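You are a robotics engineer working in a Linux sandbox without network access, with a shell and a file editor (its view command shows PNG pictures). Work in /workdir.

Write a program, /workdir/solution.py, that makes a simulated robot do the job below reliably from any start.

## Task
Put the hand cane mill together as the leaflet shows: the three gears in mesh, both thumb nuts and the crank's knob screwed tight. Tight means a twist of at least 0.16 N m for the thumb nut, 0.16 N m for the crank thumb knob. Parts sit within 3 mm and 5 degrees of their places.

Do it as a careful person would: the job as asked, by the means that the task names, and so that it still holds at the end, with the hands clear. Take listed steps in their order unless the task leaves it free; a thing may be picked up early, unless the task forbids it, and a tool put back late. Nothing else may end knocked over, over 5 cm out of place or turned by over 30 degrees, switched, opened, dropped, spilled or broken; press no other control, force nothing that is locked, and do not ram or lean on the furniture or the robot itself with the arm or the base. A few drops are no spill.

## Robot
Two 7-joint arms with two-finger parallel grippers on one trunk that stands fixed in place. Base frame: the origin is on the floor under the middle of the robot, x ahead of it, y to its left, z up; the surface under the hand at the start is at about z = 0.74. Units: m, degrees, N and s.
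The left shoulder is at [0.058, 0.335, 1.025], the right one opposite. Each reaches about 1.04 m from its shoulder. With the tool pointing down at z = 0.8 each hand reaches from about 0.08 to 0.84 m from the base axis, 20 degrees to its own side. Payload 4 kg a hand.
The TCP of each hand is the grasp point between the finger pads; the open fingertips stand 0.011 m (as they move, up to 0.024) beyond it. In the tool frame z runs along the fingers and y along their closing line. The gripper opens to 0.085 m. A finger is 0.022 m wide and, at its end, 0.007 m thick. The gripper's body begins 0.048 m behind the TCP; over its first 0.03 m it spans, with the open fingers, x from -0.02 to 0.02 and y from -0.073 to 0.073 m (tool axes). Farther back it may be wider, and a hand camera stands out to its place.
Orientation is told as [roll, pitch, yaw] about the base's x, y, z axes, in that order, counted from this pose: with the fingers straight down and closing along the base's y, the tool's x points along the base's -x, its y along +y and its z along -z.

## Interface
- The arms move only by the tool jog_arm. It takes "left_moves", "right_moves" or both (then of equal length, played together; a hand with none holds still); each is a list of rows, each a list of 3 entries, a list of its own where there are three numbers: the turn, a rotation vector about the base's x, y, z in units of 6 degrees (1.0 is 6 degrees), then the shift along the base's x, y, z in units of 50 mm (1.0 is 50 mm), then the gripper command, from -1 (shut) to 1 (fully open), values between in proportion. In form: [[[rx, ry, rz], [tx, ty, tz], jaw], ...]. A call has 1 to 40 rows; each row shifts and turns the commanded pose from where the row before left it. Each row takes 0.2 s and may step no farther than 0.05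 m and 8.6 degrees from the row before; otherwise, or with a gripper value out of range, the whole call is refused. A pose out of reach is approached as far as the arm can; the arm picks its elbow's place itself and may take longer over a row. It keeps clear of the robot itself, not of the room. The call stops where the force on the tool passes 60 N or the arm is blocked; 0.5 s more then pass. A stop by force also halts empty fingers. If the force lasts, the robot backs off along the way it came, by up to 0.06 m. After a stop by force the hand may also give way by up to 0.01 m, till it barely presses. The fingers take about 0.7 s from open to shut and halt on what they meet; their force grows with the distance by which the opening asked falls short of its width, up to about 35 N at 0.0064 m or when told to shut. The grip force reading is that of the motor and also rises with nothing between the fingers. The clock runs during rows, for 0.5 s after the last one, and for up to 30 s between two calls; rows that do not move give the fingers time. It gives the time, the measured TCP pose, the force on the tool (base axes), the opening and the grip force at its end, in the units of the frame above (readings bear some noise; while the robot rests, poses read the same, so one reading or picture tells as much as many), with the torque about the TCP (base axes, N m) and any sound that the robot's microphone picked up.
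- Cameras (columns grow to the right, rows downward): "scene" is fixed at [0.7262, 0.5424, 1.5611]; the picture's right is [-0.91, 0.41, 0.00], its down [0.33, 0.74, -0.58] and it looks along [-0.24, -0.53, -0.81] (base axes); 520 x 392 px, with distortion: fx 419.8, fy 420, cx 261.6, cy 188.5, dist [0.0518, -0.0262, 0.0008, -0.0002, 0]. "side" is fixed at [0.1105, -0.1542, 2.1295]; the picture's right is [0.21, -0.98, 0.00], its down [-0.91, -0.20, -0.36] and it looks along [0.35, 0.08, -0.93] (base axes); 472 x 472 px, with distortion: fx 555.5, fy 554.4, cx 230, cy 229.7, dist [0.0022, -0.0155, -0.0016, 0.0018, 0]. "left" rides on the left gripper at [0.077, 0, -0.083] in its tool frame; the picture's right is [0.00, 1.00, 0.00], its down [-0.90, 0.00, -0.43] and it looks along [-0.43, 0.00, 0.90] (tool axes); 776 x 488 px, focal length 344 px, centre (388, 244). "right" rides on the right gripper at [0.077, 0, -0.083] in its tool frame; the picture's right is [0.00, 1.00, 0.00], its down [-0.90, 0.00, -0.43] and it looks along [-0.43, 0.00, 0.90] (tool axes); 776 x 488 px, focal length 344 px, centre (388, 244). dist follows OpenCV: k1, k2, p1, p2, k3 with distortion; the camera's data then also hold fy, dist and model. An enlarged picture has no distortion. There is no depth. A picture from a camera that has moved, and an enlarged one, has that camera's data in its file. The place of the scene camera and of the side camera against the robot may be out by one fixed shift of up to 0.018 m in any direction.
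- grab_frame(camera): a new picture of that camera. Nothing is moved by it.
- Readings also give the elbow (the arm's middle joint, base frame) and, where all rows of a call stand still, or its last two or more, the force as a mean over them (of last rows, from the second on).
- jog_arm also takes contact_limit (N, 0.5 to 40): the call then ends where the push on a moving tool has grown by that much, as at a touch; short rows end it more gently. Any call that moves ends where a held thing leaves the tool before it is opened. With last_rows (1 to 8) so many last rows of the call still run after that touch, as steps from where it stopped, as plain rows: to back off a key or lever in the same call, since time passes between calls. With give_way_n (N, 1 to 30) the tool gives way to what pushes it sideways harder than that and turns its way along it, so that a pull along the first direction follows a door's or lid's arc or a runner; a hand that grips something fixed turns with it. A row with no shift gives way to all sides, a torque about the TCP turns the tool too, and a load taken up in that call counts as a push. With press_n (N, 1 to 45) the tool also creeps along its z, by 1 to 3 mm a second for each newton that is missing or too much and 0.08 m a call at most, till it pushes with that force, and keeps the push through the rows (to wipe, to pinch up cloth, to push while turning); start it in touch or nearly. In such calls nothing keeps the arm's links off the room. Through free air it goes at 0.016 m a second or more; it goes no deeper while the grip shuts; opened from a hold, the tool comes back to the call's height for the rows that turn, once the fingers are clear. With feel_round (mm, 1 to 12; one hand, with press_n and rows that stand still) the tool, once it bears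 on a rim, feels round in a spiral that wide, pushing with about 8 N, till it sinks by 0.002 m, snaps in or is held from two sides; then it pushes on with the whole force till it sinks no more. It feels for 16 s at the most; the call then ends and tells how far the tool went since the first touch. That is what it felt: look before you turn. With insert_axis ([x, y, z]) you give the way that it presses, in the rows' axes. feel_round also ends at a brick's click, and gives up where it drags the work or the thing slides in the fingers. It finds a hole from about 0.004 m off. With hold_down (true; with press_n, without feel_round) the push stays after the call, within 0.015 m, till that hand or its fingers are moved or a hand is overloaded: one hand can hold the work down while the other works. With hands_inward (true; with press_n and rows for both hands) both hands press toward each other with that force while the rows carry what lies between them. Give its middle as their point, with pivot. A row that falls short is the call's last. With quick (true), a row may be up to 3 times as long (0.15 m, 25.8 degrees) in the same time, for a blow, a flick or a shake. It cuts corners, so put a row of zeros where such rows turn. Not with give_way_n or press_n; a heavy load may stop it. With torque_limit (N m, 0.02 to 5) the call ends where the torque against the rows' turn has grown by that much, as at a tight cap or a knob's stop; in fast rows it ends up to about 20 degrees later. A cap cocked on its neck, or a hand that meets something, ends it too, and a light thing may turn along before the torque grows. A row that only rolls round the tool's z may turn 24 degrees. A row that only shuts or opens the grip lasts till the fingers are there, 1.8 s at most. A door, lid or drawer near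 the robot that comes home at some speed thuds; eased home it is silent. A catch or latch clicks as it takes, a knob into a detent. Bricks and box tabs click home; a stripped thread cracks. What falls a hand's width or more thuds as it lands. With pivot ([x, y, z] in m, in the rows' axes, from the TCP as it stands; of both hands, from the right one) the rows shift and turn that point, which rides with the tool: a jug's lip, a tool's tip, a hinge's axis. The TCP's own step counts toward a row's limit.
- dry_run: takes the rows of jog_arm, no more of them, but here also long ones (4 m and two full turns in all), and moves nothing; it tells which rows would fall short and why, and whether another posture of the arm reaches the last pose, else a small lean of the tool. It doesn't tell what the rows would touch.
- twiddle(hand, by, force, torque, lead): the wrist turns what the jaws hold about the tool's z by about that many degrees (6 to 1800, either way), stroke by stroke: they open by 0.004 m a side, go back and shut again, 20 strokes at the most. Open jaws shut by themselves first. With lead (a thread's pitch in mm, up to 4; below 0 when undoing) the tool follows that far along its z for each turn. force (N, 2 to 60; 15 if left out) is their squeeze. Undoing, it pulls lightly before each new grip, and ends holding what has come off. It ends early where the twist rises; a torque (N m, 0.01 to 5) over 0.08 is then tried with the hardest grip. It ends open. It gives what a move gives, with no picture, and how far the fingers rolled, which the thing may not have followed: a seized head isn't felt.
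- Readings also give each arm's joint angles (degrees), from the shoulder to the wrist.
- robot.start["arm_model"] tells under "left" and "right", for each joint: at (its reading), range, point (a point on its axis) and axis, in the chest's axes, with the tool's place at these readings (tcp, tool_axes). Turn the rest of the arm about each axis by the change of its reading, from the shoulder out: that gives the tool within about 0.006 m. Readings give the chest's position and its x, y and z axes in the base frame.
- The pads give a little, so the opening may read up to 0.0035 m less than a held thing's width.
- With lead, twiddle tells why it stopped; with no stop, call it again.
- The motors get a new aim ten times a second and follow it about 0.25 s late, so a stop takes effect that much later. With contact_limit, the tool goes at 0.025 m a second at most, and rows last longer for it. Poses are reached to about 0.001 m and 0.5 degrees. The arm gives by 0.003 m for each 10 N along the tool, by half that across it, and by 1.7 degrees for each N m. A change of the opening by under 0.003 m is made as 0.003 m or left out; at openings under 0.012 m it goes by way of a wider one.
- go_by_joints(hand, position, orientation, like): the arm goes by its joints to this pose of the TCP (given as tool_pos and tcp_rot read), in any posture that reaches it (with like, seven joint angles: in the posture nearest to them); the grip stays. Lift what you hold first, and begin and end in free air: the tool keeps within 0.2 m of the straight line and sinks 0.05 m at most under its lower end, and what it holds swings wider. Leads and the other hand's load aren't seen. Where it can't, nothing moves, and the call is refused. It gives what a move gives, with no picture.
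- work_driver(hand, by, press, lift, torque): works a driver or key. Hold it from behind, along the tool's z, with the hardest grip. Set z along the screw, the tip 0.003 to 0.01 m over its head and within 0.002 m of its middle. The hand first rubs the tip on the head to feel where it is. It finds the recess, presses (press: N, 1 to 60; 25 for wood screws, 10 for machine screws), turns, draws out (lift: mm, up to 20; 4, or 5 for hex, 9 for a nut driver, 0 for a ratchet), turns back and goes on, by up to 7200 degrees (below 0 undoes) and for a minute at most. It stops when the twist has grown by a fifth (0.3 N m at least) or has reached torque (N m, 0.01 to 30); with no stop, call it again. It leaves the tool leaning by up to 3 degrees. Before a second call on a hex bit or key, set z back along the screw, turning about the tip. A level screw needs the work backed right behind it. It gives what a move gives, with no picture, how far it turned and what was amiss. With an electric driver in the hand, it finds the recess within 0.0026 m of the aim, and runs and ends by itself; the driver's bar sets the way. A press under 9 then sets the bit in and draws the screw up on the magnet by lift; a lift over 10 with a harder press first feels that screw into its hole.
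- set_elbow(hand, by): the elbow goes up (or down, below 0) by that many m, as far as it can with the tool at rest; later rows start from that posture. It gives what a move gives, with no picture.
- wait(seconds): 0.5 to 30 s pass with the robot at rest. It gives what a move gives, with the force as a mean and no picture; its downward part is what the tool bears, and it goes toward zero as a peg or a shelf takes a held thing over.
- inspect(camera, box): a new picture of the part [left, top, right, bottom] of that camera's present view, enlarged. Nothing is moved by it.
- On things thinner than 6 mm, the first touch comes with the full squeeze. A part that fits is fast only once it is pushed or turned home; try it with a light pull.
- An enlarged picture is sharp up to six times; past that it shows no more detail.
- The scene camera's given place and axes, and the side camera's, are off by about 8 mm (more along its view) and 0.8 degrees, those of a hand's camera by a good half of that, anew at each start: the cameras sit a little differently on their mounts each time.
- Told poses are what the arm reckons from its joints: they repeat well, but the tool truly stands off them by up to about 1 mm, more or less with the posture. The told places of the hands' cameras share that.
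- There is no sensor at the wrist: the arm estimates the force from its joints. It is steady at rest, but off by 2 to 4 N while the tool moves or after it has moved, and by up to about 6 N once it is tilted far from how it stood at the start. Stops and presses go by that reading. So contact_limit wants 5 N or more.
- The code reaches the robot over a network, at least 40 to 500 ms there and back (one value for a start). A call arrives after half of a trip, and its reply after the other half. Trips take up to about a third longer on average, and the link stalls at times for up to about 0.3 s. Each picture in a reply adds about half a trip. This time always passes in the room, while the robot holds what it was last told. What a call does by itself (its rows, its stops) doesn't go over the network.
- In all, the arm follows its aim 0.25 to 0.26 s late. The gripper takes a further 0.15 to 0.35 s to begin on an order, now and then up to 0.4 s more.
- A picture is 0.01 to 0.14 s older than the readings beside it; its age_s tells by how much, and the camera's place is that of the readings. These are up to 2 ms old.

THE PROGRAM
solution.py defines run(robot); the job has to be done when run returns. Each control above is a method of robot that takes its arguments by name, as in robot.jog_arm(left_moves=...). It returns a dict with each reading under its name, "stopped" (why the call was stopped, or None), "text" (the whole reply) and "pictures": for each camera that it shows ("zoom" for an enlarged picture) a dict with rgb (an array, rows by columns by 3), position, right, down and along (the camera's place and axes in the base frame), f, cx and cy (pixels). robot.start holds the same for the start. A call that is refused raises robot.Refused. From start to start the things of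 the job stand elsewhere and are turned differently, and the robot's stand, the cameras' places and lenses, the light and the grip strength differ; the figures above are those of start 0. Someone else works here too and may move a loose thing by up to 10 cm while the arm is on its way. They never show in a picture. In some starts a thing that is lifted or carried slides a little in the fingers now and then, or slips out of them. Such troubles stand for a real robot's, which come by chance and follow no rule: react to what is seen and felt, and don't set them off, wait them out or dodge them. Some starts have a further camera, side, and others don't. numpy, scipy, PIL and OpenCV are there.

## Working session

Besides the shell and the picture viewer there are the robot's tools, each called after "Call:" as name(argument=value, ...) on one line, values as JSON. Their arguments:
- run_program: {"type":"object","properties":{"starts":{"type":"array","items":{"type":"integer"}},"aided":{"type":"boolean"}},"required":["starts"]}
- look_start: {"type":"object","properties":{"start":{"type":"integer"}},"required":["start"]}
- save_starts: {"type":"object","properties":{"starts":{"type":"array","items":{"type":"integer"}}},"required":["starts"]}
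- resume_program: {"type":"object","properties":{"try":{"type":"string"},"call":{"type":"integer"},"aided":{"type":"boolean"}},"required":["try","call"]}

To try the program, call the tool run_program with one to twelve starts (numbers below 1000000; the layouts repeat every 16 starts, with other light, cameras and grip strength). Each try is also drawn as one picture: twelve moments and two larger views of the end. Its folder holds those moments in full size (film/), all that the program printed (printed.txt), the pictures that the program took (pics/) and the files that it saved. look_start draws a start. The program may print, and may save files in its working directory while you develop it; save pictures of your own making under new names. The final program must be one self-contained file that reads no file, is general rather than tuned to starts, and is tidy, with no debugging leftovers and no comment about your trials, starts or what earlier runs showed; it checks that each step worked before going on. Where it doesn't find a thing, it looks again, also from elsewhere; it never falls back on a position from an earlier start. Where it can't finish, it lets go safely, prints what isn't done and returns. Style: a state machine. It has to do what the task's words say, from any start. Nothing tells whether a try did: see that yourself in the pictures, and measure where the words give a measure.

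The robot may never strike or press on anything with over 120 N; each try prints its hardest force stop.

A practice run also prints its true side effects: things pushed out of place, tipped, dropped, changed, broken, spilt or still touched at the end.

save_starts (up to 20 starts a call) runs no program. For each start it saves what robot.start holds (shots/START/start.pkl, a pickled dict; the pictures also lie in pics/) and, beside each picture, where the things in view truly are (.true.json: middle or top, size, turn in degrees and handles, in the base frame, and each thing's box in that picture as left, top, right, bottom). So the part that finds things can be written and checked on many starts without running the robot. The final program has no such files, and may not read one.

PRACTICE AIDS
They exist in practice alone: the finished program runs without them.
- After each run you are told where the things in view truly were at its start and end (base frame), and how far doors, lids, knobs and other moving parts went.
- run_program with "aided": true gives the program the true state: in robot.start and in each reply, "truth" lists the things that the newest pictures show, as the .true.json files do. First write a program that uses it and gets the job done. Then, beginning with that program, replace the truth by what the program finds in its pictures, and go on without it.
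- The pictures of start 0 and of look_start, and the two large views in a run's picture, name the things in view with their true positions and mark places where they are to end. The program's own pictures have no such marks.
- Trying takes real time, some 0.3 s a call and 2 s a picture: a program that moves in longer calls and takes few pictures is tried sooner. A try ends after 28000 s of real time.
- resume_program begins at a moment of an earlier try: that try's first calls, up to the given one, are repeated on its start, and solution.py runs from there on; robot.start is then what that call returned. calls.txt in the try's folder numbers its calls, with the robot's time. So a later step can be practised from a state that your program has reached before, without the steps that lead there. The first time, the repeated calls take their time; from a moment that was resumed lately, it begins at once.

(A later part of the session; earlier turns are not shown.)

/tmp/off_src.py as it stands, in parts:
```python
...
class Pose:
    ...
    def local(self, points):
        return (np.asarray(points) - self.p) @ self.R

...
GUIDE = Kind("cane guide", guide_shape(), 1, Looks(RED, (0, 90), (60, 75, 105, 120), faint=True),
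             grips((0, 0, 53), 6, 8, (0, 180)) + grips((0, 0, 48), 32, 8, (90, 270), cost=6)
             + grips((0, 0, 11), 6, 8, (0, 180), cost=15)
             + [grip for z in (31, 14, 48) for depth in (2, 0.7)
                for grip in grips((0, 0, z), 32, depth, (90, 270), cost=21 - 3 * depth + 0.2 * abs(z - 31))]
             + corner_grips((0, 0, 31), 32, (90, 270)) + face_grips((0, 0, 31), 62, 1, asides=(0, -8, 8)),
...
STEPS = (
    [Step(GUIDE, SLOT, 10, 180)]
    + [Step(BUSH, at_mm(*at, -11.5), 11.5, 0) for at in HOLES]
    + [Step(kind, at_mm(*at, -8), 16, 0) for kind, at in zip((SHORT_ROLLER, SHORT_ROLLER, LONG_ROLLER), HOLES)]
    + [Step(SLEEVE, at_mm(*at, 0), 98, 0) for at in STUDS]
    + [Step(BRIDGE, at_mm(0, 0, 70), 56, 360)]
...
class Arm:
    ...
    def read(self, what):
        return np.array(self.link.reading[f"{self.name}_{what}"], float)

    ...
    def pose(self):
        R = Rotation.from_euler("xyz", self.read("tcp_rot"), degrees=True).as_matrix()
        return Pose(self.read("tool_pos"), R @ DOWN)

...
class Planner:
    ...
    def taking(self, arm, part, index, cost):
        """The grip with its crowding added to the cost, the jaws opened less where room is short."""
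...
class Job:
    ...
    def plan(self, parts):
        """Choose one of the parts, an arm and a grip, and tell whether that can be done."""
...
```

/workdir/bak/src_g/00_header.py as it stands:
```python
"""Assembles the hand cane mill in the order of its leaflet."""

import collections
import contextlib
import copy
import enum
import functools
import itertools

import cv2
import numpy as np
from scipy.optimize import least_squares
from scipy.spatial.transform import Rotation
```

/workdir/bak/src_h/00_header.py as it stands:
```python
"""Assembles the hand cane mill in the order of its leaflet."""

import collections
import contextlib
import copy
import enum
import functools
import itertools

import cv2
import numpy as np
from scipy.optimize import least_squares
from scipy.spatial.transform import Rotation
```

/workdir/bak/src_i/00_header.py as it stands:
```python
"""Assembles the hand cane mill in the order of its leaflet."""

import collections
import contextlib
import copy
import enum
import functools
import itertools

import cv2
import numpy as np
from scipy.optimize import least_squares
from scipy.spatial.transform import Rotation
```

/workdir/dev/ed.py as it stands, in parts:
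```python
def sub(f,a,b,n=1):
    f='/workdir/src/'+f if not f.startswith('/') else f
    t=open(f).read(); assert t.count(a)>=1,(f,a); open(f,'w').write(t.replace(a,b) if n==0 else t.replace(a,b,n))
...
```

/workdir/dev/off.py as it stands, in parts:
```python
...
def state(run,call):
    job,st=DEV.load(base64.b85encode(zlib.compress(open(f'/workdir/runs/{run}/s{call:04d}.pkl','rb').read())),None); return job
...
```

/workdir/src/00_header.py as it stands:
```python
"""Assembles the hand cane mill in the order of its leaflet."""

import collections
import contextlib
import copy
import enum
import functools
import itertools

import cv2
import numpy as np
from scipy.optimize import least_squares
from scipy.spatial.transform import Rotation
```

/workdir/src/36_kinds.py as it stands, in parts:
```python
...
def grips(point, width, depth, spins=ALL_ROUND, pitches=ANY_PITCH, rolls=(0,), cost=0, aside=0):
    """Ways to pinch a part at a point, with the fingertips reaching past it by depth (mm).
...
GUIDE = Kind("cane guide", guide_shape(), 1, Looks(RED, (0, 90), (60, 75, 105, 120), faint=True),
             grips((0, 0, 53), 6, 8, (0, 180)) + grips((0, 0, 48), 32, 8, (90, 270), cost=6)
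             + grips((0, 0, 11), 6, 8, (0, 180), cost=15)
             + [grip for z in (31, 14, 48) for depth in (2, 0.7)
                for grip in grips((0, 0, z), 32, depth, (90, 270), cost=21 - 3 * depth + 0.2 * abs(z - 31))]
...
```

```bash
cd /workdir; cat src/44_planning.py
```

```text
# ---------------------------------------------------------------- planning moves and grips

STANDOFF = 80 * MM
HOVER = 12 * MM
PASSING_COST = 45
REGRIPPING_COST = 300

Placing = collections.namedtuple("Placing", "cost tool drop")
Taking = collections.namedtuple("Taking", "cost arm part grip")
Meeting = collections.namedtuple("Meeting", "cost grip pose")
NOWHERE = Placing(np.inf, None, 0)


def swept(width, poses):
    return np.vstack([pose(gripper_shape(min(width, FULL_OPENING)).skin) for pose in poses])


def lean_cost(tool):
    lean = angle_between(tool.axis, -UP)
    return np.where(lean < 70, 0.5 * lean + 1.5 * np.maximum(lean - 40, 0), np.inf)


def cheapest(bounds, evaluate, limit=np.inf, tries=400):
    """The best result of evaluate(index), trying the lowest bounds first while they can still win."""
    best = None
    for index in np.argsort(bounds)[:tries]:
        if bounds[index] >= limit:
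            break
        result = evaluate(int(index))
        if result and result.cost < limit:
            best, limit = result, result.cost
    return best


def within_reach(arm, tool):
    """The tool pose, drawn level toward the shoulder as far as the reach asks for."""
    inward = unit((arm.shoulder - tool.p) * [1, 1, 0])
    for _ in range(40):
        if arm.posture(tool)[0] > 0.01:
            break
        tool = tool.shifted(0.005 * inward)
    return tool


def most_upright(arm, tool, pivot):
    """The tool pose, swung about the pivot as near to straight down as the reach allows."""
    poses = between(tool, tool.turned(shortest_turn(tool.axis, -UP), pivot), np.linspace(1, 0, 21))
    return poses[int(np.argmax(np.minimum(arm.posture(poses)[0], 8 * MM)))]


def routes(scene, arm, goal):
    """Free ways to the goal, the lowest first: up, across and down again."""
    start, skin, things = arm.aim, arm.skin, scene.things(arm.load) + [arm.other.body]

    def room(a, b, extra_roll=0):
        P = np.vstack([pose(skin) for pose in leg(a, b, 0.015, 6.0, extra_roll, eased=False)])
        return np.array([thing.distance(P) for thing in things])

    def via(tool, height):
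        return within_reach(arm, tool.raised(max(height - tool.p[2], 0)))

    low, high = sorted((start.p[2], goal.p[2]))
    leaving = np.minimum(room(start, start) - MM, 0)
    for height in [low, *np.arange(max(low + 0.02, high - 0.06), high + 0.3, 0.025)]:
        first, second = (start, goal) if height == low else (via(start, height), via(goal, height))
        extra_roll = arm.unwinding(first, second)
        if (all(room(first, second, extra_roll) > 20 * MM) and all(room(start, first) > leaving)
                and all(room(second, goal) > 0)):
            pace = (0.035, 7.0) if arm.load else (0.045, 8.0)
            yield leg(start, first, *pace) + leg(first, second, *pace, extra_roll) + leg(second, goal, *pace)


def travel(scene, arm, goal):
    distance, angle = arm.pose.gap(goal)
    if distance < 8 * MM and angle < 3:
        return arm.move(goal)
    for path in itertools.islice(routes(scene, arm, goal), 3):
        if arm.can_follow(path):
            return arm.follow(path)
    arm.shunned.append(goal)
    raise NoWay(f"the {arm.name} arm finds no way there")


def viewpoints(arm, target, distances, leans, aside=0.0):
    """Tool poses that aim the camera at the target, with the lean of the line of sight."""
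    cameras = []
    for distance, lean, heading, roll in itertools.product(distances, leans, range(0, 360, 30), range(0, 360, 30)):
        if lean > 0 or heading == 0:
            R = turn(turn_z(heading)[1], lean) @ DOWN @ turn_z(roll)
            cameras.append(Pose(target - R[:, 2] * distance, R @ turn((1, 0, 0), -aside)))
    return Pose.stack(cameras) @ arm.eye.inverse()


class Planner:
    """Finds the grips and tool poses that bring a part to its seat."""

    def __init__(self, scene, step):
        self.scene, self.step, self.kind = scene, step, step.kind
        self.seat = scene.base @ step.seat
        self.seats = Pose.stack([self.seat.spun(a) for a in range(0, 360, step.period or 15)])
        self.keying = scene.keying(self.seat) if step.kind in KEYED else 0.0
        self.checked = {}

    # ---- placing

    def placing_strain(self, arm, tools):
        entering = tools.turned(turn_z(self.keying), self.seat.p).raised(self.step.entry * MM + HOVER)
        return lean_cost(tools) + np.maximum(arm.strain(tools), arm.strain(entering)) + self.step_cost(tools)

    def step_cost(self, tools):
        if self.kind in THREADED:
            lean = angle_between(tools.axis, -UP)
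            return np.where(lean < 10.5, 4 * lean, np.inf)
        return 0

    def placing_room(self, part, tool, width):
        """The cost of the crowding at the seat, and from how high the part has to be let go."""
        key = width, tuple(np.round(tool.p * 2000)), tuple(np.round(tool.R[:, 1:].ravel() * 100))
        if key not in self.checked:
            options = []
            for drop in sorted({0, self.kind.drop / 2, self.kind.drop}):
                low = tool.raised(drop * MM)
                down = swept(width, [low.raised(h * self.step.entry * MM) for h in (0, 0.3, 0.6, 1)])
                away = swept(width + 2 * LETTING_GO, [low.backed(d * STANDOFF) for d in (0, 0.2, 0.5, 1)])
                options.append((crowding(np.vstack([down, away]), self.scene.things(part)) + drop, drop))
                if options[-1][0] < drop + 3:
                    break
            self.checked[key] = min(options)
        return self.checked[key]

    def placing(self, arm, part, hold, width, limit=np.inf):
        """The best way for this arm to seat the part as it holds it."""
        if self.kind in THREADED and np.hypot(*hold(part.shape.middle)[:2]) > 4.5 * MM:
            return NOWHERE
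        tools = self.seats @ hold.inverse()
        strains = self.placing_strain(arm, tools)

        def evaluate(k):
            cost, drop = self.placing_room(part, tools[k], width)
            return Placing(strains[k] + cost, tools[k], drop * MM)

        return cheapest(strains, evaluate, limit) or NOWHERE

    def placing_bounds(self, arm):
        if (arm, "bounds") not in self.checked:
            tools = self.seats[:, None] @ self.kind.holds.inverse()
            self.checked[arm, "bounds"] = self.placing_strain(arm, tools).min(0)
        return self.checked[arm, "bounds"]

    # ---- taking

    def taking_bounds(self, arm, part):
        tools = part.pose @ self.kind.tools
        strains = [arm.strain(pose) for pose in (tools, tools.backed(STANDOFF), tools.raised(30 * MM))]
        return self.kind.costs + lean_cost(tools) + np.max(strains, 0) + self.sag(tools, part.pose)

    def sag(self, tools, poses):
        """A cost for how hard a heavy part's weight twists it about the closing line."""
        if not self.kind.heavy:
            return 0
        lever = (poses @ at_mm(z=47)).p - (tools @ at_mm(z=12)).p
        return 2500 * np.maximum(np.abs(dot(np.cross(lever, UP), tools.R[..., 1])) - 0.008, 0)

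    def taking(self, arm, part, index, cost):
        """The grip with its crowding added to the cost, the jaws opened less where room is short."""
        if not self.kind.admits(index):
            return Taking(np.inf, arm, part, None)
        grip, things, options = self.kind.grips[index], self.scene.things(part), []
        tool = part.pose @ grip.tool
        if grip.cost < MAKESHIFT:
            out = swept(grip.width, [tool.raised(h * MM) for h in (0, 15, 35)])
        else:
            out = np.vstack([part.pose(part.shape.skin) - tool.axis * d * STANDOFF for d in (0.3, 0.5, 0.7, 1)])
        for room, penalty in ((SIDE_ROOM, 0), (LEAST_SIDE_ROOM, 25)):
            if not options or options[0].cost > cost + penalty:
                grip = grip._replace(opening=int(grip.width + 2 * room))
                toward = swept(grip.opening, [tool.backed(d * STANDOFF) for d in (0, 0.2, 0.5, 1)])
                near = crowding(np.vstack([toward, out]), things, 0.2)
                options.append(Taking(cost + penalty + near, arm, part, grip))
        return min(options, key=lambda option: option.cost)

    def direct(self, arm, part, limit):
        """The best grip with which this arm both takes and seats the part."""
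        bounds = self.taking_bounds(arm, part)

        def evaluate(k):
            grip = self.kind.grips[k]
            cost = bounds[k] + self.placing(arm, part, grip.hold, grip.width, limit - bounds[k]).cost
            return cost < limit and self.taking(arm, part, k, cost)

        return cheapest(bounds + self.placing_bounds(arm), evaluate, limit, 1500)

    # ---- passing a part from hand to hand

    def final_grips(self, arm, part):
        """The grips with which this arm can seat the part, with their costs, the best first."""
        if arm not in self.checked:
            bounds, found = self.kind.costs + self.placing_bounds(arm), []
            for k in np.argsort(bounds)[:min(np.isfinite(bounds).sum(), 500)]:
                grip = self.kind.grips[k]
                cost = grip.cost + self.placing(arm, part, grip.hold, grip.width).cost
                if np.isfinite(cost) and self.kind.admits(int(k)):
                    found.append((cost, grip))
            self.checked[arm] = sorted(found, key=lambda entry: entry[0])
        return self.checked[arm]

    def meeting(self, giver, part, hold, width, limit=np.inf):
        """Where and how the other hand best takes the part from the giver."""
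        held_by = Thing(gripper_shape(width), hold.inverse(), 2.0)
        opened = Thing(gripper_shape(min(width + 2 * LETTING_GO, FULL_OPENING)), hold.inverse(), 2.0)
        options = self.final_grips(giver.other, part)

        def evaluate(k):
            cost, grip = options[k]
            toward = swept(grip.opening, [grip.tool.backed(d * STANDOFF) for d in (0, 0.3, 1)])
            cost += crowding(toward, [held_by])
            if cost < limit:
                cost += crowding(swept(grip.width, [grip.tool]), [opened])
            place = cost < limit and self.meeting_place(giver, part, hold, width, grip)
            return place and Meeting(cost + place.cost, grip, place.pose)

        return cheapest([cost for cost, _ in options], evaluate, limit)

    def meeting_place(self, giver, part, hold, width, grip):
        tools = meeting_tools(giver.side).shifted(self.scene.base.p * [1, 0, 1])
        poses = tools @ hold
        takers = poses @ grip.tool
        costs = 100 * (tools.p[:, 2] - self.scene.base.p[2]) + self.sag(tools, poses) + self.sag(takers, poses)
        for arm, stack in ((giver, tools), (giver.other, takers)):
            costs = costs + np.maximum(arm.strain(stack), arm.strain(stack.backed(STANDOFF)))
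            costs = costs + 0.5 * np.maximum(angle_between(stack.axis, -UP) - 75, 0)

        def evaluate(k):
            P = np.vstack([swept(w, [tool, tool.backed(STANDOFF)])
                           for w, tool in ((width, tools[k]), (grip.opening, takers[k]))]
                          + [poses[k](part.shape.skin)])
            free = all(thing.distance(P) > 25 * MM for thing in self.scene.things(part))
            return free and Meeting(costs[k] - 10, grip, poses[k])

        return cheapest(costs - 10, evaluate, tries=40)

    def relayed(self, arm, part, limit):
        """The best grip with which this arm takes the part to pass it on."""
        options = limit > PASSING_COST and self.final_grips(arm.other, part)
        if not options:
            return None
        bounds = self.taking_bounds(arm, part) + PASSING_COST
        takings = [self.taking(arm, part, int(k), bounds[k]) for k in np.argsort(bounds)[:300]
                   if bounds[k] + options[0][0] < limit]

        def evaluate(k):
            cost, _, _, grip = takings[k]
            meeting = self.meeting(arm, part, grip.hold, grip.width, limit - cost)
            return meeting and Taking(cost + meeting.cost, arm, part, grip)

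        return cheapest([taking.cost + options[0][0] + 10 for taking in takings], evaluate, limit, 14)

    def anyhow(self, arm, part, limit):
        """The best grip with which this arm takes the part to set it down in a better place."""
        bounds = self.taking_bounds(arm, part) + REGRIPPING_COST
        return cheapest(bounds, lambda k: self.taking(arm, part, k, bounds[k]), limit, 1500)

    def best_taking(self, arms, parts):
        best = None
        for plan, part, arm in itertools.product((self.direct, self.relayed, self.anyhow), parts, arms):
            best = plan(arm, part, best.cost if best else 3 * REGRIPPING_COST) or best
        return best


def in_the_way(scene, arms, step, part):
    """The loose part that keeps the hands from this one, if there is one."""
    def distance(other):
        return np.linalg.norm(other.middle - part.middle)

    for other in sorted(scene.without(part).loose(*KINDS), key=distance)[:4]:
        planner = Planner(scene.without(other), step)
        if any(planner.anyhow(arm, part, 2 * REGRIPPING_COST) for arm in arms):
            return other
    return None


def setting_down(scene, arm):
    """A tool pose that rests the arm's load on a free place, upright if that can be."""
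    part, kind = arm.load, arm.load.kind
    x, y = np.meshgrid(np.arange(-300, 0, 30), np.arange(-300, 360, 30))
    spots = np.column_stack([x.ravel(), y.ravel(), np.where(x.ravel() > BOARD_TOP.x[0], BOARD_TOP.z, TABLE_TOP.z)])
    spots = scene.base(spots[np.abs(spots[:, 0] - BOARD_TOP.x[0]) > kind.shape.radius / MM + 5] * MM)
    upper = [thing for thing in scene.things(part) if thing not in (scene.table, scene.board)]
    room = -scene.depth(spots + UP * 10 * MM, upper) - kind.shape.radius
    spots, room = spots[room > 15 * MM], room[room > 15 * MM]
    rests = [attitudes(kind, tilt)[0].spun(spin) for tilt in kind.looks.rests
             for spin in (range(0, 360, 30) if tilt % 180 and kind.period != 180 else (0,))]
    penalties = np.repeat([40 * (rest.tilt > 1) for rest in rests] + [150], 12)
    rests = [at_mm(yaw=yaw) @ rest for rest in rests + [resting(kind.shape, part.pose.R)] for yaw in range(0, 360, 30)]
    tools = Pose.stack(rests) @ arm.hold.inverse()
    tools = Pose(tools.p + spots[:, None], np.broadcast_to(tools.R, (len(spots), *tools.R.shape)))
    costs = (lean_cost(tools) + np.maximum(arm.strain(tools), arm.strain(tools.backed(STANDOFF)))
             + penalties + 600 * np.maximum(0.08 - room, 0)[:, None] + 60 * np.abs(spots[:, 1:2] - scene.base.p[1]))

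    def evaluate(k):
        tool = tools[np.unravel_index(k, costs.shape)]
        P = swept(arm.span + 2 * LETTING_GO, [tool.backed(d * STANDOFF) for d in (0, 0.5, 1)])
        cost = min(crowding(P + UP * drop * MM, scene.things(part)) + 10 * drop for drop in (0, 3, 8))
        return Placing(costs.flat[k] + cost, tool, 0)

    return cheapest(costs.ravel(), evaluate, tries=1500) or NOWHERE


def pressing(scene, arm, bush, top):
    """A tool pose that sets the shut fingertips flat on the top of a bush."""
    tools = Pose.stack([Pose(top, turn_z(yaw) @ turn((0, 1, 0), pitch) @ DOWN).backed(tip_reach(0) * MM)
                        for yaw in ALL_ROUND for pitch in (0, 4, -4)])
    bounds = (20 * lean_cost(tools) + np.maximum(arm.strain(tools), arm.strain(tools.backed(STANDOFF)))
              + 0.05 * angle_between(tools.R[..., 0], arm.pose.R[:, 0]))

    def evaluate(k):
        P = swept(0, [tools[k].raised(d * STANDOFF) for d in (0, 0.2, 0.5)])
        return Placing(bounds[k] + crowding(P, scene.things(bush)), tools[k], 0)

    return cheapest(bounds, evaluate) or NOWHERE


def peeking(arm, tool, target):
    """The tool pose, moved aside as far as its camera needs to see the target past the load."""
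    P = Pose(target)(Rod(10, -12, 8).skin(5 * MM))

    def cost(pose):
        eye, blockers = pose(arm.eye.p), [(arm.load.shape, pose @ arm.hold), (fingers_shape(arm.width), pose)]
        hidden = np.any([shape.hides(place.local(P), place.local(eye)) for shape, place in blockers], 0)
        return 100 * hidden.mean() + 200 * tool.gap(pose)[0] + min(arm.strain(pose), 1000) / 4

    asides = itertools.product((0, -30), (0, 25, -25, 50, -50))
    return min((within_reach(arm, tool.shifted(tool.R[:, :2] @ aside * [MM, MM, 0])) for aside in asides), key=cost)


def steadying(scene, arm, crank, knob_seat):
    """A tool pose that pinches the crank's counterweight, clear of the hand that turns the knob."""
    options = grips((*COUNTERWEIGHT, 14), 31, 7, pitches=(-90, -80, -70, -60, 60, 70, 80, 90))
    tools = crank.pose @ Pose.stack([grip.tool for grip in options])
    things = scene.things(crank) + [Thing(TURNING_HAND, knob_seat, 6)]
    across = 0.5 * np.abs(angle_between(tools.R[..., 1], crank.pose.R[:, 1]) - 90)
    bounds = across + np.maximum(arm.strain(tools), arm.strain(tools.backed(STANDOFF)))

    def evaluate(k):
        P = swept(31 + 2 * SIDE_ROOM, [tools[k].backed(d * STANDOFF) for d in (0, 0.3, 1)])
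        return Placing(bounds[k] + crowding(P, things), tools[k], 0)

    return cheapest(bounds, evaluate) or NOWHERE


@functools.lru_cache(maxsize=None)
def meeting_tools(side):
    """Poses in which a hand may hold a part out to the other, before the base and above its top."""
    spots = list(itertools.product((-0.22, -0.15), (-0.08, 0.04), (0.11, 0.16, 0.22)))
    turns = [turn_z(side * heading) @ turn((1, 0, 0), -side * lean) @ DOWN @ turn_z(roll)
             for heading in (0, 30) for lean in range(0, 91, 15) for roll in range(0, 360, 30)]
    return Pose.stack([Pose(spot, R) for spot in spots for R in turns])
```

```bash
cd /workdir; cat src/42_arm.py; cat dev/off.py; cat dev/askew.py; cat dev/drop.py
```

```text
# ---------------------------------------------------------------- the arms

class Trouble(Exception):
    """A step did not go as it should."""


class NoWay(Trouble):
    """An arm can't get where it should."""


class Link:
    """The robot, with its latest readings."""

    def __init__(self, robot):
        self.robot, self.reading = robot, dict(robot.start)

    def call(self, control, **arguments):
        try:
            reply = getattr(self.robot, control)(**arguments)
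        except self.robot.Refused as refusal:
            raise Trouble(f"{control} was refused: {refusal}")
        self.reading.update(reply)
        DEV.called(control, arguments, reply)  #DEV
        return reply


def between(start, goal, shares, extra_roll=0):
    """Poses on the straight way to goal: the tool's axis swings over while the tool rolls about it."""
    swing = shortest_turn(start.axis, goal.axis)
    roll = Pose(R=(swing @ start.R).T @ goal.R).yaw + extra_roll
    swings = Rotation.from_rotvec(np.outer(shares, rotvec(swing)), degrees=True).as_matrix()
    rolls = Rotation.from_rotvec(np.outer(shares, UP * roll), degrees=True).as_matrix()
    return Pose(start.p + np.outer(shares, goal.p - start.p), swings @ start.R @ rolls)


def leg(start, goal, shift=0.045, degrees=8.0, extra_roll=0, eased=True):
    """The poses of a straight move, no farther apart than shift and degrees."""
    probe = between(start, goal, [0.0, 0.1], extra_roll)
    distance, angle = (10 * value for value in probe[0].gap(probe[1]))
    count = int(np.ceil(max(distance / shift, angle / degrees, 1e-3) * (1.55 if eased else 1)))
    shares = np.arange(1, count + 1) / count
    path = between(start, goal, shares * shares * (3 - 2 * shares) if eased else shares, extra_roll)
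    return [path[k] for k in range(count)]


class Arm:
    """One arm with its gripper and its camera."""

    def __init__(self, link, name):
        self.link, self.name, self.side = link, name, 1 if name == "left" else -1
        start, model = link.reading, link.reading["arm_model"][name]
        chest = Pose(start["chest position"], np.transpose(start["chest axes"]))
        shoulder, elbow, wrist, tcp = chest([*model["point"][1::2], model["tcp"]])
        self.shoulder = shoulder
        self.upper, self.fore, self.hand = np.linalg.norm(np.diff([shoulder, elbow, wrist, tcp], axis=0), axis=1)
        self.mount = Mount()
        self.lens = View(start["pictures"][name], self.mount)
        self.eye = self.pose.inverse() @ self.lens.told
        self.aim, self.opening = self.pose, FULL_OPENING
        self.load = self.hold = self.other = None
        self.span, self.shunned, self.bias = 0, [], np.zeros(3)

    def read(self, what):
        return np.array(self.link.reading[f"{self.name}_{what}"], float)

    @property
    def pose(self):
        R = Rotation.from_euler("xyz", self.read("tcp_rot"), degrees=True).as_matrix()
        return Pose(self.read("tool_pos"), R @ DOWN)

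    @property
    def width(self):
        return int(np.clip(np.round(self.read("gripper_width") / MM), 0, FULL_OPENING))

    @property
    def body(self):
        return Thing(gripper_shape(self.width), self.pose, 2.5)

    @property
    def skin(self):
        """Points all over the gripper and its load, in the tool's frame."""
        return np.vstack([gripper_shape(self.width).skin] + ([self.hold(self.load.shape.skin)] if self.load else []))

    @property
    def pinching(self):
        """Whether the jaws are shut on something as wide as expected."""
        return self.opening == 0 and -4.5 < self.width - self.span < 2.5

    @property
    def folded(self):
        """Whether the shoulder or the wrist has swung through its dead point, past which its range is short."""
        return self.read("joint angles")[[1, 5]].min() < 0

    # ---- reach

    def posture(self, tool):
        """The reach to spare (m), the upper arm's lean and the wrist's swivel, bend and roll, with the elbow up."""
        reach = tool.p - tool.axis * self.hand - self.shoulder
        length, along = np.linalg.norm(reach, axis=-1, keepdims=True), unit(reach)
        outward = np.array([0, 0.2 * self.side, 1])
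        elbow_hinge = unit(np.cross(outward, along))
        cosine = np.clip((self.fore ** 2 + length ** 2 - self.upper ** 2) / (2 * self.fore * length), -1, 1)
        forearm = along * cosine - np.cross(along, elbow_hinge) * np.sqrt(1 - cosine ** 2)
        hinge = np.cross(forearm, tool.axis)
        roll = np.degrees(np.arctan2(-dot(hinge, tool.R[..., 0]), -dot(hinge, tool.R[..., 1])))
        return (self.upper + self.fore - length[..., 0], angle_between(reach - forearm * self.fore, UP),
                angle_between(hinge, elbow_hinge), angle_between(forearm, tool.axis), roll)

    def strain(self, tool):
        """A cost for how hard the arm finds these tool poses; infinite where it can't take them."""
        spare, lean, swivel, bend, roll = self.posture(tool)
        cost = (40 * np.maximum(1 - spare / 0.035, 0) ** 2 + 4 * np.maximum(14 - spare / MM, 0) + 0.03 * np.abs(roll)
                + 0.4 * np.maximum(np.abs(roll) - 100, 0) + np.maximum(35 - bend, 0)
                + np.maximum(bend - 103, 0) + 0.3 * np.maximum(swivel - 80, 0) + 1.5 * np.maximum(20 - lean, 0))
        for pose in self.shunned:
            alike = (np.linalg.norm(tool.p - pose.p, axis=-1) < 0.1) & ((tool.R * pose.R).sum((-1, -2)) > 2.96)
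            cost = cost + 40 * alike
        able = ((spare > 0.004) & (spare < 0.42) & (np.abs(roll) < 152) & (swivel < 125)
                & (bend > 18) & (bend < 113) & (lean > 5))
        return np.where(able, cost, np.inf)

    def flips(self, goal):
        """Whether the wrist would come near its dead point on the way to goal."""
        return self.posture(between(self.aim, goal, np.linspace(0, 1, 25)))[3][3:].min() < 14

    def unwinding(self, start, goal):
        """The full turns of roll to add on the way to goal, so that the wrist stays in its range."""
        rolls = self.posture(between(start, goal, np.linspace(0, 1, 25)))[-1]
        first = rolls[0] + 360 * np.round((self.side * self.read("joint angles")[6] - rolls[0]) / 360)
        return 360 * np.round((rolls[-1] - first - wrap(np.diff(rolls)).sum()) / 360)

    # ---- moving

    def rows(self, poses):
        jaw = float(2 * self.opening / FULL_OPENING - 1)
        return {f"{self.name}_moves": [[(rotvec(b.R @ a.R.T) / 6).tolist(), ((b.p - a.p) / 0.05).tolist(), jaw]
                                       for a, b in zip([self.aim] + poses, poses)]}

    def can_follow(self, poses):
        stride = int(np.ceil(len(poses) / 39))
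        return not any("fall short" in key for key in self.link.call("dry_run", **self.rows(poses[::-stride][::-1])))

    def track(self, aim=None):
        """Keep count of the commanded pose: the one aimed at, drawn toward the one that was reached."""
        on_course = aim is not None and aim.gap(self.pose)[0] < 1.6 * MM and aim.gap(self.pose)[1] < 1
        self.aim = between(aim, self.pose, [0.35])[0] if on_course else self.pose
        if self.load:
            self.load.pose = self.pose @ self.hold

    def play(self, poses, **options):
        """Run through the poses, and return why the arm stopped, if it did."""
        for k in range(0, len(poses), 40):
            stopped = self.link.call("jog_arm", **self.rows(poses[k:k + 40]), **options)["stopped"]
            if stopped or "press_n" in options or "give_way_n" in options:
                self.track()
            elif k + 40 < len(poses):
                self.aim = poses[k + 39]
            else:
                self.track(poses[-1])
            if stopped:
                return stopped
        return None

    def follow(self, poses):
        """Run through the poses and come to rest."""
        stopped = self.play(poses + poses[-1:] * 2)
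        if stopped and self.load is None and "left the tool" in stopped:
            nearest = int(np.argmin([pose.gap(self.pose) @ np.array([1, MM]) for pose in poses]))
            stopped = self.play(leg(self.aim, poses[nearest]) + poses[nearest:] + poses[-1:])
        if stopped:
            raise Trouble(f"the {self.name} arm was stopped: {stopped}")

    def move(self, goal, shift=0.03):
        self.follow(leg(self.aim, goal, shift))

    def settle(self, goal, point, tolerance, tries=3):
        """Bring the tool to goal, until a point that rides with it is that near its place sideways."""
        for _ in range(tries):
            self.move(goal, 0.015)
            off = np.hypot(*(point - self.pose(goal.local(point)))[:2])
            if off < tolerance:
                break
        if off > 2.5 * MM:
            self.shunned.append(goal)
            raise NoWay(f"the {self.name} arm falls short")

    def feel(self, goal, newtons):
        """Move straight toward goal, until it is reached or a touch ends the move."""
        stopped = self.play(leg(self.aim, goal, 0.005, 3.0, eased=False) + [goal] * 2, contact_limit=newtons)
        if stopped and self.load and "left the tool" in stopped:
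            raise Trouble(f"the {self.load.kind.name} left the fingers")

    def press(self, newtons, rows=5, **options):
        """Push straight down with this force."""
        self.play([self.aim] * rows, press_n=newtons, insert_axis=[0, 0, -1], **options)

    def go_by_joints(self, goal, joints):
        """Swing to the goal, in the posture that is nearest to these joint angles."""
        orientation = Rotation.from_matrix(goal.R @ DOWN).as_euler("xyz", degrees=True)
        self.link.call("go_by_joints", hand=self.name, position=goal.p.tolist(), orientation=orientation.tolist(),
                       like=joints)
        self.track()

    def set_jaws(self, opening):
        self.opening = min(opening, FULL_OPENING)
        self.play([self.aim])

    def twiddle(self, degrees, torque):
        """Screw down what lies between the jaws, and tell whether the twist rose to the torque."""
        self.load = None
        reply = self.link.call("twiddle", hand=self.name, by=degrees, torque=torque, lead=THREAD_PITCH)
        self.opening = self.width
        self.track()
        return "twist" in (reply["stopped"] or "")

    # ---- looking

    def look(self, centre=None, radius=None):
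        """A picture of the hand's camera: all of it, or enlarged about a ball."""
        if centre is None:
            picture = self.link.call("grab_frame", camera=self.name)["pictures"][self.name]
        else:
            picture = self.link.call("inspect", camera=self.name, box=self.box(centre, radius))["pictures"]["zoom"]
        blockers = [(fingers_shape(self.width), self.pose), (self.other.body.shape, self.other.pose)]
        view = View(picture, self.mount, blockers)
        view.told.p = self.pose(self.eye.p)
        return view

    def box(self, centre, radius):
        lens = self.lens
        x, y, depth = (self.pose @ self.eye @ self.mount.error).local(centre)
        depth = max(depth, 0.03)
        share = np.clip(2 * lens.f * radius * np.hypot(depth, y) / depth ** 2 / lens.size[1], 1 / 6, 1)
        size = lens.size * share
        corner = np.clip(lens.centre + lens.f * np.array([x, y]) / depth - size / 2, 0, lens.size - size)
        return [float(value) for value in (*corner, *(corner + size))]


import sys,glob,os,types,zlib,base64,json
import numpy as np
np.set_printoptions(precision=3,suppress=True,linewidth=160)
src=''
for f in sorted(glob.glob('/workdir/src/*.py')):
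    src+=open(f).read()
    if f.endswith('00_header.py'): src+=open('/workdir/dev/devlib.py').read()
open('/tmp/off_src.py','w').write(src)
exec(compile(src,'/tmp/off_src.py','exec'))
DEV.f=sys.stdout; DEV.show=lambda *a,**k:None
from PIL import Image
def state(run,call):
    job,st=DEV.load(base64.b85encode(zlib.compress(open(f'/workdir/runs/{run}/s{call:04d}.pkl','rb').read())),None); return job
def overlay(view,items,scale=1,crop=False,others=()):
    im=cv2.resize(view.rgb,None,fx=scale,fy=scale,interpolation=cv2.INTER_CUBIC).copy(); U=[]
    for s,pose in items:
        P,T=view.visible_edges(s,pose,others)
        uv=(view.project(pose(P))+0.5)*scale-0.5; U.append(uv)
        for u in uv: cv2.circle(im,(int(round(u[0]*8)),int(round(u[1]*8))),5,(255,0,255),-1,cv2.LINE_AA,3)
    if crop and sum(map(len,U)):
        U=np.vstack(U); a=np.maximum(U.min(0)-25,0).astype(int); b=(U.max(0)+25).astype(int); im=im[a[1]:b[1],a[0]:b[0]]
    return im
def sheet(ims,cols,out='/tmp/a.png',width=None):
    rows=[]
    for i in range(0,len(ims),cols):
        r=ims[i:i+cols]; h=max(x.shape[0] for x in r)
        rows.append(np.hstack([np.pad(x,((0,h-x.shape[0]),(0,2),(0,0))) for x in r]))
    w=max(r.shape[1] for r in rows)
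    M=np.vstack([np.pad(r,((0,2),(0,w-r.shape[1]),(0,0))) for r in rows])
    if width and M.shape[1]>width: M=cv2.resize(M,None,fx=width/M.shape[1],fy=width/M.shape[1],interpolation=cv2.INTER_AREA)
    Image.fromarray(M).save(out)
_insert=Job.on_insert
def on_insert(job):
    n=DEV.__dict__.setdefault('askew',0)
    if job.step.kind is GUIDE and n<1:
        DEV.askew+=1; arm=job.arm
        v=int(job.link.robot.start['pictures']['left']['rgb'].astype(np.int64).sum()%4)
        tilt,off,low=[(24,-6,4),(-24,6,4),(0,5,10),(10,-3,4)][v]
        goal=job.seat@Pose((off*MM,0,0),turn((0,1,0),tilt))
        DEV.log('FORCED ASKEW',v)
        arm.move(goal.raised(24*MM)@arm.hold.inverse(),0.015)
        arm.feel(goal.raised(low*MM)@arm.hold.inverse(),6)
        DEV.log('   height',job.height()*1000)
        return State.RELEASE
    return _insert(job)
Job.on_insert=on_insert
import random
_play, _enter = Arm.play, DEV.enter
class Drop: done=set(); first=None; rng=None; job=None; state=None; want={}
def enter(job,state):
    Drop.job,Drop.state=job,state.name
    if Drop.rng is None:
        Drop.rng=random.Random(str(job.link.reading['left_tool_pos'])+str(job.link.reading['chest position'])+str(int(job.link.reading['pictures']['left']['rgb'].sum())))
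        Drop.want={k:Drop.rng.choice(['CARRY','CARRY','AIM']) for k in range(17) if Drop.rng.random()<0.42}
        DEV.log('DROPS',Drop.want)
    _enter(job,state)
DEV.enter=enter
def play(self,poses,**options):
    job=Drop.job; k=STEPS.index(job.step) if job and job.step and any(job.step is s for s in STEPS) and False else next((i for i,s in enumerate(STEPS) if job and job.step is s),None)
    if (self.load and not options and len(poses)>6 and k in Drop.want and k not in Drop.done and self.other.load is None and not job.clearing
        and (Drop.state==Drop.want[k] or Drop.state=='PASS' and Drop.rng.random()<.3)):
        Drop.done.add(k); n=min(len(poses)-2,76); j=Drop.rng.randrange(n//4,n-1)
        if j>36: _play(self,poses[:36]); poses=poses[36:]; j-=36
        j=min(j,36); rows=self.rows(poses[:j+4]); R=rows[self.name+'_moves']
        for row in R[j:]: row[2]=float(2*min(self.span+8,85)/85-1)
        DEV.log('DROP',self.load.kind.name,Drop.state,'at',(poses[min(j+2,len(poses)-1)]@self.hold)(self.load.shape.middle)*1000,'base',job.scene.base.p*1000)
        print('DROP',k,Drop.state)
        self.link.call('jog_arm',**rows); self.track(); self.link.call('jog_arm',**self.rows([self.aim])); self.track()
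        return 'the held thing left the tool'
    return _play(self,poses,**options)
Arm.play=play
```

```bash
cd /workdir; cp -r src bak/src_j0; cat > /tmp/e1.py <<'EOF'
import sys; sys.path.insert(0,'/workdir/dev')
from ed import *
sub('36_kinds.py','''             grips((0, 0, 53), 6, 8, (0, 180)) + grips((0, 0, 48), 32, 8, (90, 270), cost=6)
             + grips((0, 0, 11), 6, 8, (0, 180), cost=15)
''','''             grips((0, 0, 48), 6, 10, (0, 180)) + grips((0, 0, 53), 6, 8, (0, 180), cost=5)
             + grips((0, 0, 48), 32, 8, (90, 270), cost=9) + grips((0, 0, 11), 6, 8, (0, 180), cost=15)
             + [grip for x in (-11, 11) for z in (9, 31, 53) for grip in grips((x, 0, z), 6, 3, (0, 180), cost=24)]
''')
EOF
cat dev/ed.py; sed -n 1,201p src/20_shapes.py
```

```text
def sub(f,a,b,n=1):
    f='/workdir/src/'+f if not f.startswith('/') else f
    t=open(f).read(); assert t.count(a)>=1,(f,a); open(f,'w').write(t.replace(a,b) if n==0 else t.replace(a,b,n))
def between(f,a,b,new):
    f='/workdir/src/'+f; t=open(f).read(); i=t.index(a); j=t.index(b,i) if b else len(t); open(f,'w').write(t[:i]+new+t[j:])
# ---------------------------------------------------------------- the mill's parts (sizes in mm)

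HOLES = ((-18, -31), (-18, 31), (18, 0))
STUDS = ((0, -82), (0, 82))
SLOT = at_mm(31, 50, 0, -40.9)
HANDLE, COUNTERWEIGHT = (0, -72.3), (0, 57.4)
THREAD_PITCH = 1.25
BUSH_HEIGHT = 19.5


def base_shape():
    s = Shape(1.5)
    s.solids += [Block((-68, 68), (-104, 104), (-22, 0)), Block((-90, -68), (-12, 12), (-22, 0))]
    for side in SLOT, SLOT.spun(180):
        s.solids += [Block((-19.6, 19.6), (3.28, 6.45), (0, 10), side), Block((16.35, 19.6), (-4, 4), (0, 10), side)]
    s.spacing = 3
    s.rectangle((-68.2, 68.2), (-104.1, 104.1), 0.4)
    s.spacing = 1.2
    for at in HOLES:
        s.ring(10.3, 0, at)
    for at in STUDS:
        s.rod(4, 0, 97, at, rings=())
        s.ring(3, 98, at)
    s.rectangle((-19.6, 19.6), (-6.45, 6.45), 10, SLOT)
    s.rectangle((-16.35, 16.35), (-3.28, 3.28), 10, SLOT)
    return s


def guide_shape():
    s = Shape(1.0)
    s.block((-16, 16), (-3, 3), (2, 62))
    s.solids.append(Block((-14.5, 14.5), (-1.75, 1.75), (0, 2)))
    s.rectangle((-14.5, 14.5), (-1.75, 1.75), 0)
    s.voids.append(Block((-10.5, 10.5), (-3.1, 3.1), (20, 46)))
    for y in (-3, 3):
        for x in (-10.5, 10.5):
            s.line((x, y, 24), (x, y, 42))
        for z in (20, 46):
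            s.line((-6.5, y, z), (6.5, y, z))
    s.spacing = 0.2
    for x, z in itertools.product((-16, 16), (2, 62)):
        s.line((x, -2.5, z), (x, 2.5, z))
    return s


def bush_shape():
    s = Shape(1.0)
    s.rod(14, 11.5, BUSH_HEIGHT)
    s.rod(10, 1, 11.5, rings=(0,))
    s.solids.append(Rod(9, 0, 1))
    s.bore(7.37, 0, 18.5)
    s.bore(8.36, 18.5, BUSH_HEIGHT, rings=(1,))
    return s


def roller_shape(square_top, tip_top=None):
    s = Shape(1.2)
    s.rod(7, 2, 16, rings=(0,))
    s.ring(5.6, 0)
    s.solids += [Rod(5.6, 0, 2), Rod(20.8, 16, 76), Rod(22, 18.9, 19.1), Rod(22, 72.9, 73.1)]
    for z in (16, 76):
        s.ring(21, z)
    s.spacing = 3
    for z in range(19, 76, 6):
        s.ring(22, z, sparse=1.5)
    s.wall(21.5, 16, 76)
    s.spacing = 1.2
    s.rod(7, 76, 90)
    s.block((-4.9, 4.9), (-4.9, 4.9), (90, square_top - 2))
    s.solids.append(Block((-3.4, 3.4), (-3.4, 3.4), (square_top - 2, square_top)))
    s.rectangle((-3.4, 3.4), (-3.4, 3.4), square_top)
    if tip_top:
        s.rod(2.9, square_top, tip_top, rings=())
    return s


def square_shape(top, tip_top=None):
    """The square end of a roller's shaft."""
    s = Shape(0.6)
    s.block((-4.9, 4.9), (-4.9, 4.9), (90, top - 2))
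    s.rectangle((-3.4, 3.4), (-3.4, 3.4), top)
    if tip_top:
        s.rod(2.9, top, tip_top, rings=())
    return s


def sleeve_shape():
    s = Shape(1.0)
    s.rod(9, 0, 70)
    s.bore(4.55, 0, 70)
    return s


def bridge_shape():
    s = Shape(2.0)
    s.block((-29, 29), (-98, 98), (0, 10))
    s.spacing = 1.2
    for at in HOLES:
        s.bore(7.7, 0, 10, at)
    for at in STUDS:
        s.bore(4.7, 0, 10, at)
    return s


def thumb_shape(radius, collar_radius, collar_top, top, bore):
    s = Shape(1.0)
    s.rod(radius, collar_top, top)
    s.rod(collar_radius, 0, collar_top, rings=(0,))
    s.bore(bore, 0, top)
    return s


def gear_shape():
    s = Shape(1.0)
    s.rod(11, 10, 22)
    s.solids.append(Rod(19, 0, 10))
    s.voids.append(Block((-5.3, 5.3), (-5.3, 5.3), (-0.05, 22.05)))
    profile = np.array([(18.8, -2.7), (23.7, -2.27), (27, -0.93), (27, 0.93), (23.7, 2.27), (18.8, 2.7)])
    for yaw in range(0, 180, 30):
        s.solids.append(Block((-26.5, 26.5), (-1.6, 1.6), (0, 10), at_mm(yaw=yaw)))
    for z in (0, 10):
        tooth = np.column_stack([profile, np.full(len(profile), z)])
        s.loop(np.vstack([tooth @ turn_z(yaw).T for yaw in range(0, 360, 30)]))
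    for z in (0, 22):
        s.rectangle((-5.3, 5.3), (-5.3, 5.3), z)
    return s


def gear_bore_shape():
    s = Shape(0.6)
    s.solids.append(Rod(11, 0, 22))
    for z in (0, 22):
        s.rectangle((-5.3, 5.3), (-5.3, 5.3), z)
    return s


def crank_shape():
    s = Shape(1.2)
    s.rod(12, 0, 12)
    s.rectangle((-5.27, 5.27), (-5.27, 5.27), 12)
    s.voids.append(Block((-5.27, 5.27), (-5.27, 5.27), (-0.05, 12.05)))
    s.solids.append(Block((-8, 8), (-81, 57), (4, 10.7)))
    for x, z in itertools.product((-8, 8), (4, 10.7)):
        s.line((x, -81, z), (x, -10, z))
        s.line((x, 10, z), (x, 43, z))
    s.rod(9, 14, 53, HANDLE, rings=())
    s.solids.append(Rod(7, 10, 56, HANDLE))
    s.ring(7, 56, HANDLE)
    s.rod(15.5, 6, 21.3, COUNTERWEIGHT)
    s.solids.append(Rod(11, 21.3, 26.4, COUNTERWEIGHT))
    s.ring(11, 26.4, COUNTERWEIGHT)
    return s


def board_shape():
    s = Shape(5.0)
    s.block((-170.3, 149.2), (-399.5, 399.5), (-30, -22))
    return s


def fixtures_shape():
    """What the work board carries beside the base: stands, pegs, a holder and rails."""
    s = Shape(1.5)
    for y in (180, 265, 350):
        s.rod(16, -22, -5.5, (90, y))
        s.bore(7.6, -22, -5.5, (90, y), rings=(1,))
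    for y in (290, 350):
        s.rod(4, -22, -8, (-10, y))
    s.block((-18, -2), (180, 220), (-22, -8))
    for y in (-205, -325):
        s.block((55, 125), (y - 4, y + 4), (-22, -14))
    return s


def box_shape(x, y, z):
    s = Shape()
    s.solids.append(Block(x, y, z))
    return s


def leaflet_shape(*sides):
    """The leaflet on its stand, with the edges of its lower corners on the given sides."""
    s = Shape(3.0)
    lean = Pose((0, 0, 4 * MM), turn((0, 1, 0), -60))
    for side in sides:
        corner, *ends = lean(np.array([(0, 210, 0), (0, 90, 0), (130, 210, 0)]) * [1, side, 1] * MM) / MM
        for end in ends:
            s.line(corner, end)
    s.solids += [Block((0, 297), (-210, 210), (-4, 0), lean), Block((60, 200), (-209, 209), (0, 100))]
    return s


BASE = base_shape()
BOARD = board_shape()
FIXTURES = fixtures_shape()
TABLE = box_shape((-500, 600), (-1000, 1000), (-80, -30))
LEAFLET, LEAFLET_CORNERS = leaflet_shape(-1, 1), (leaflet_shape(-1), leaflet_shape(1))
BACKGROUND = Shape()
BACKGROUND.solids.append(Block((0, 330), (-240, 240), (-200, 0), at_mm(162, 0, -26) @ Pose(R=turn((0, 1, 0), -60))))
```

```bash
cd /workdir; python3 /tmp/e1.py; cat > dev/t88.py <<'EOF'
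exec(open('/workdir/dev/off.py').read())
import time
for run,call in (('031_start147',128),('031_start149',149),('031_start151',149)):
    import glob
    c=sorted(int(os.path.basename(f)[1:5]) for f in glob.glob(f'/workdir/runs/{run}/s*.pkl'))
    call=min(c,key=lambda x:abs(x-call))
    job=state(run,call); sc=job.scene
    g=[p for p in sc.parts if p.kind is GUIDE or p.kind.name=='cane guide']
    if not g: g=[sc.vacated[-1]]; sc.parts.append(g[0])
    g=g[0]; g.kind=GUIDE; g.shape=GUIDE.shape
    print(run,call,sc.base.local(g.middle)*1000,g.pose.tilt)
    t=time.time(); job.step=STEPS[0]; print(job.plan([g]), time.time()-t)
    if job.taking: print('   grip',job.taking.grip.cost,job.taking.grip.width,job.taking.grip.tool.p*1000)
EOF
python3 dev/t88.py
```

```text
Traceback (most recent call last):
  File "/workdir/dev/t88.py", line 5, in <module>
    c=sorted(int(os.path.basename(f)[1:5]) for f in glob.glob(f'/workdir/runs/{run}/s*.pkl'))
  File "/workdir/dev/t88.py", line 5, in <genexpr>
    c=sorted(int(os.path.basename(f)[1:5]) for f in glob.glob(f'/workdir/runs/{run}/s*.pkl'))
             ~~~^^^^^^^^^^^^^^^^^^^^^^^^^^
ValueError: invalid literal for int() with base 10: 'urve'
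```

```bash
cd /workdir; sed -i "s#/s\*.pkl#/s[0-9]*.pkl#" dev/t88.py; python3 dev/t88.py
```

```text
031_start147 128 [-98.591 -13.409  -7.489] 90.17181226607832
128 0s plan cane guide left cost 100.68 width 6 16 lean 39.38 at [528.90 -143.08 761.47] tilt 90.17
True 5.567462682723999
   grip 24 6 [31.763  0.     3.437]
031_start149 149 [18.266 57.375 33.078] 41.71272898569336
149 0s plan cane guide right cost 82.35 width 6 16 lean 5.18 at [646.73 -122.76 802.50] tilt 41.71
True 13.171892166137695
   grip 24 6 [26.199 -0.    24.199]
031_start151 149 [18.319 57.081 33.574] 42.29355197992166
149 0s plan cane guide right cost 97.01 width 6 16 lean 4.27 at [646.63 -221.84 802.34] tilt 42.29
True 12.735007047653198
   grip 24 6 [26.199 -0.    24.199]
```

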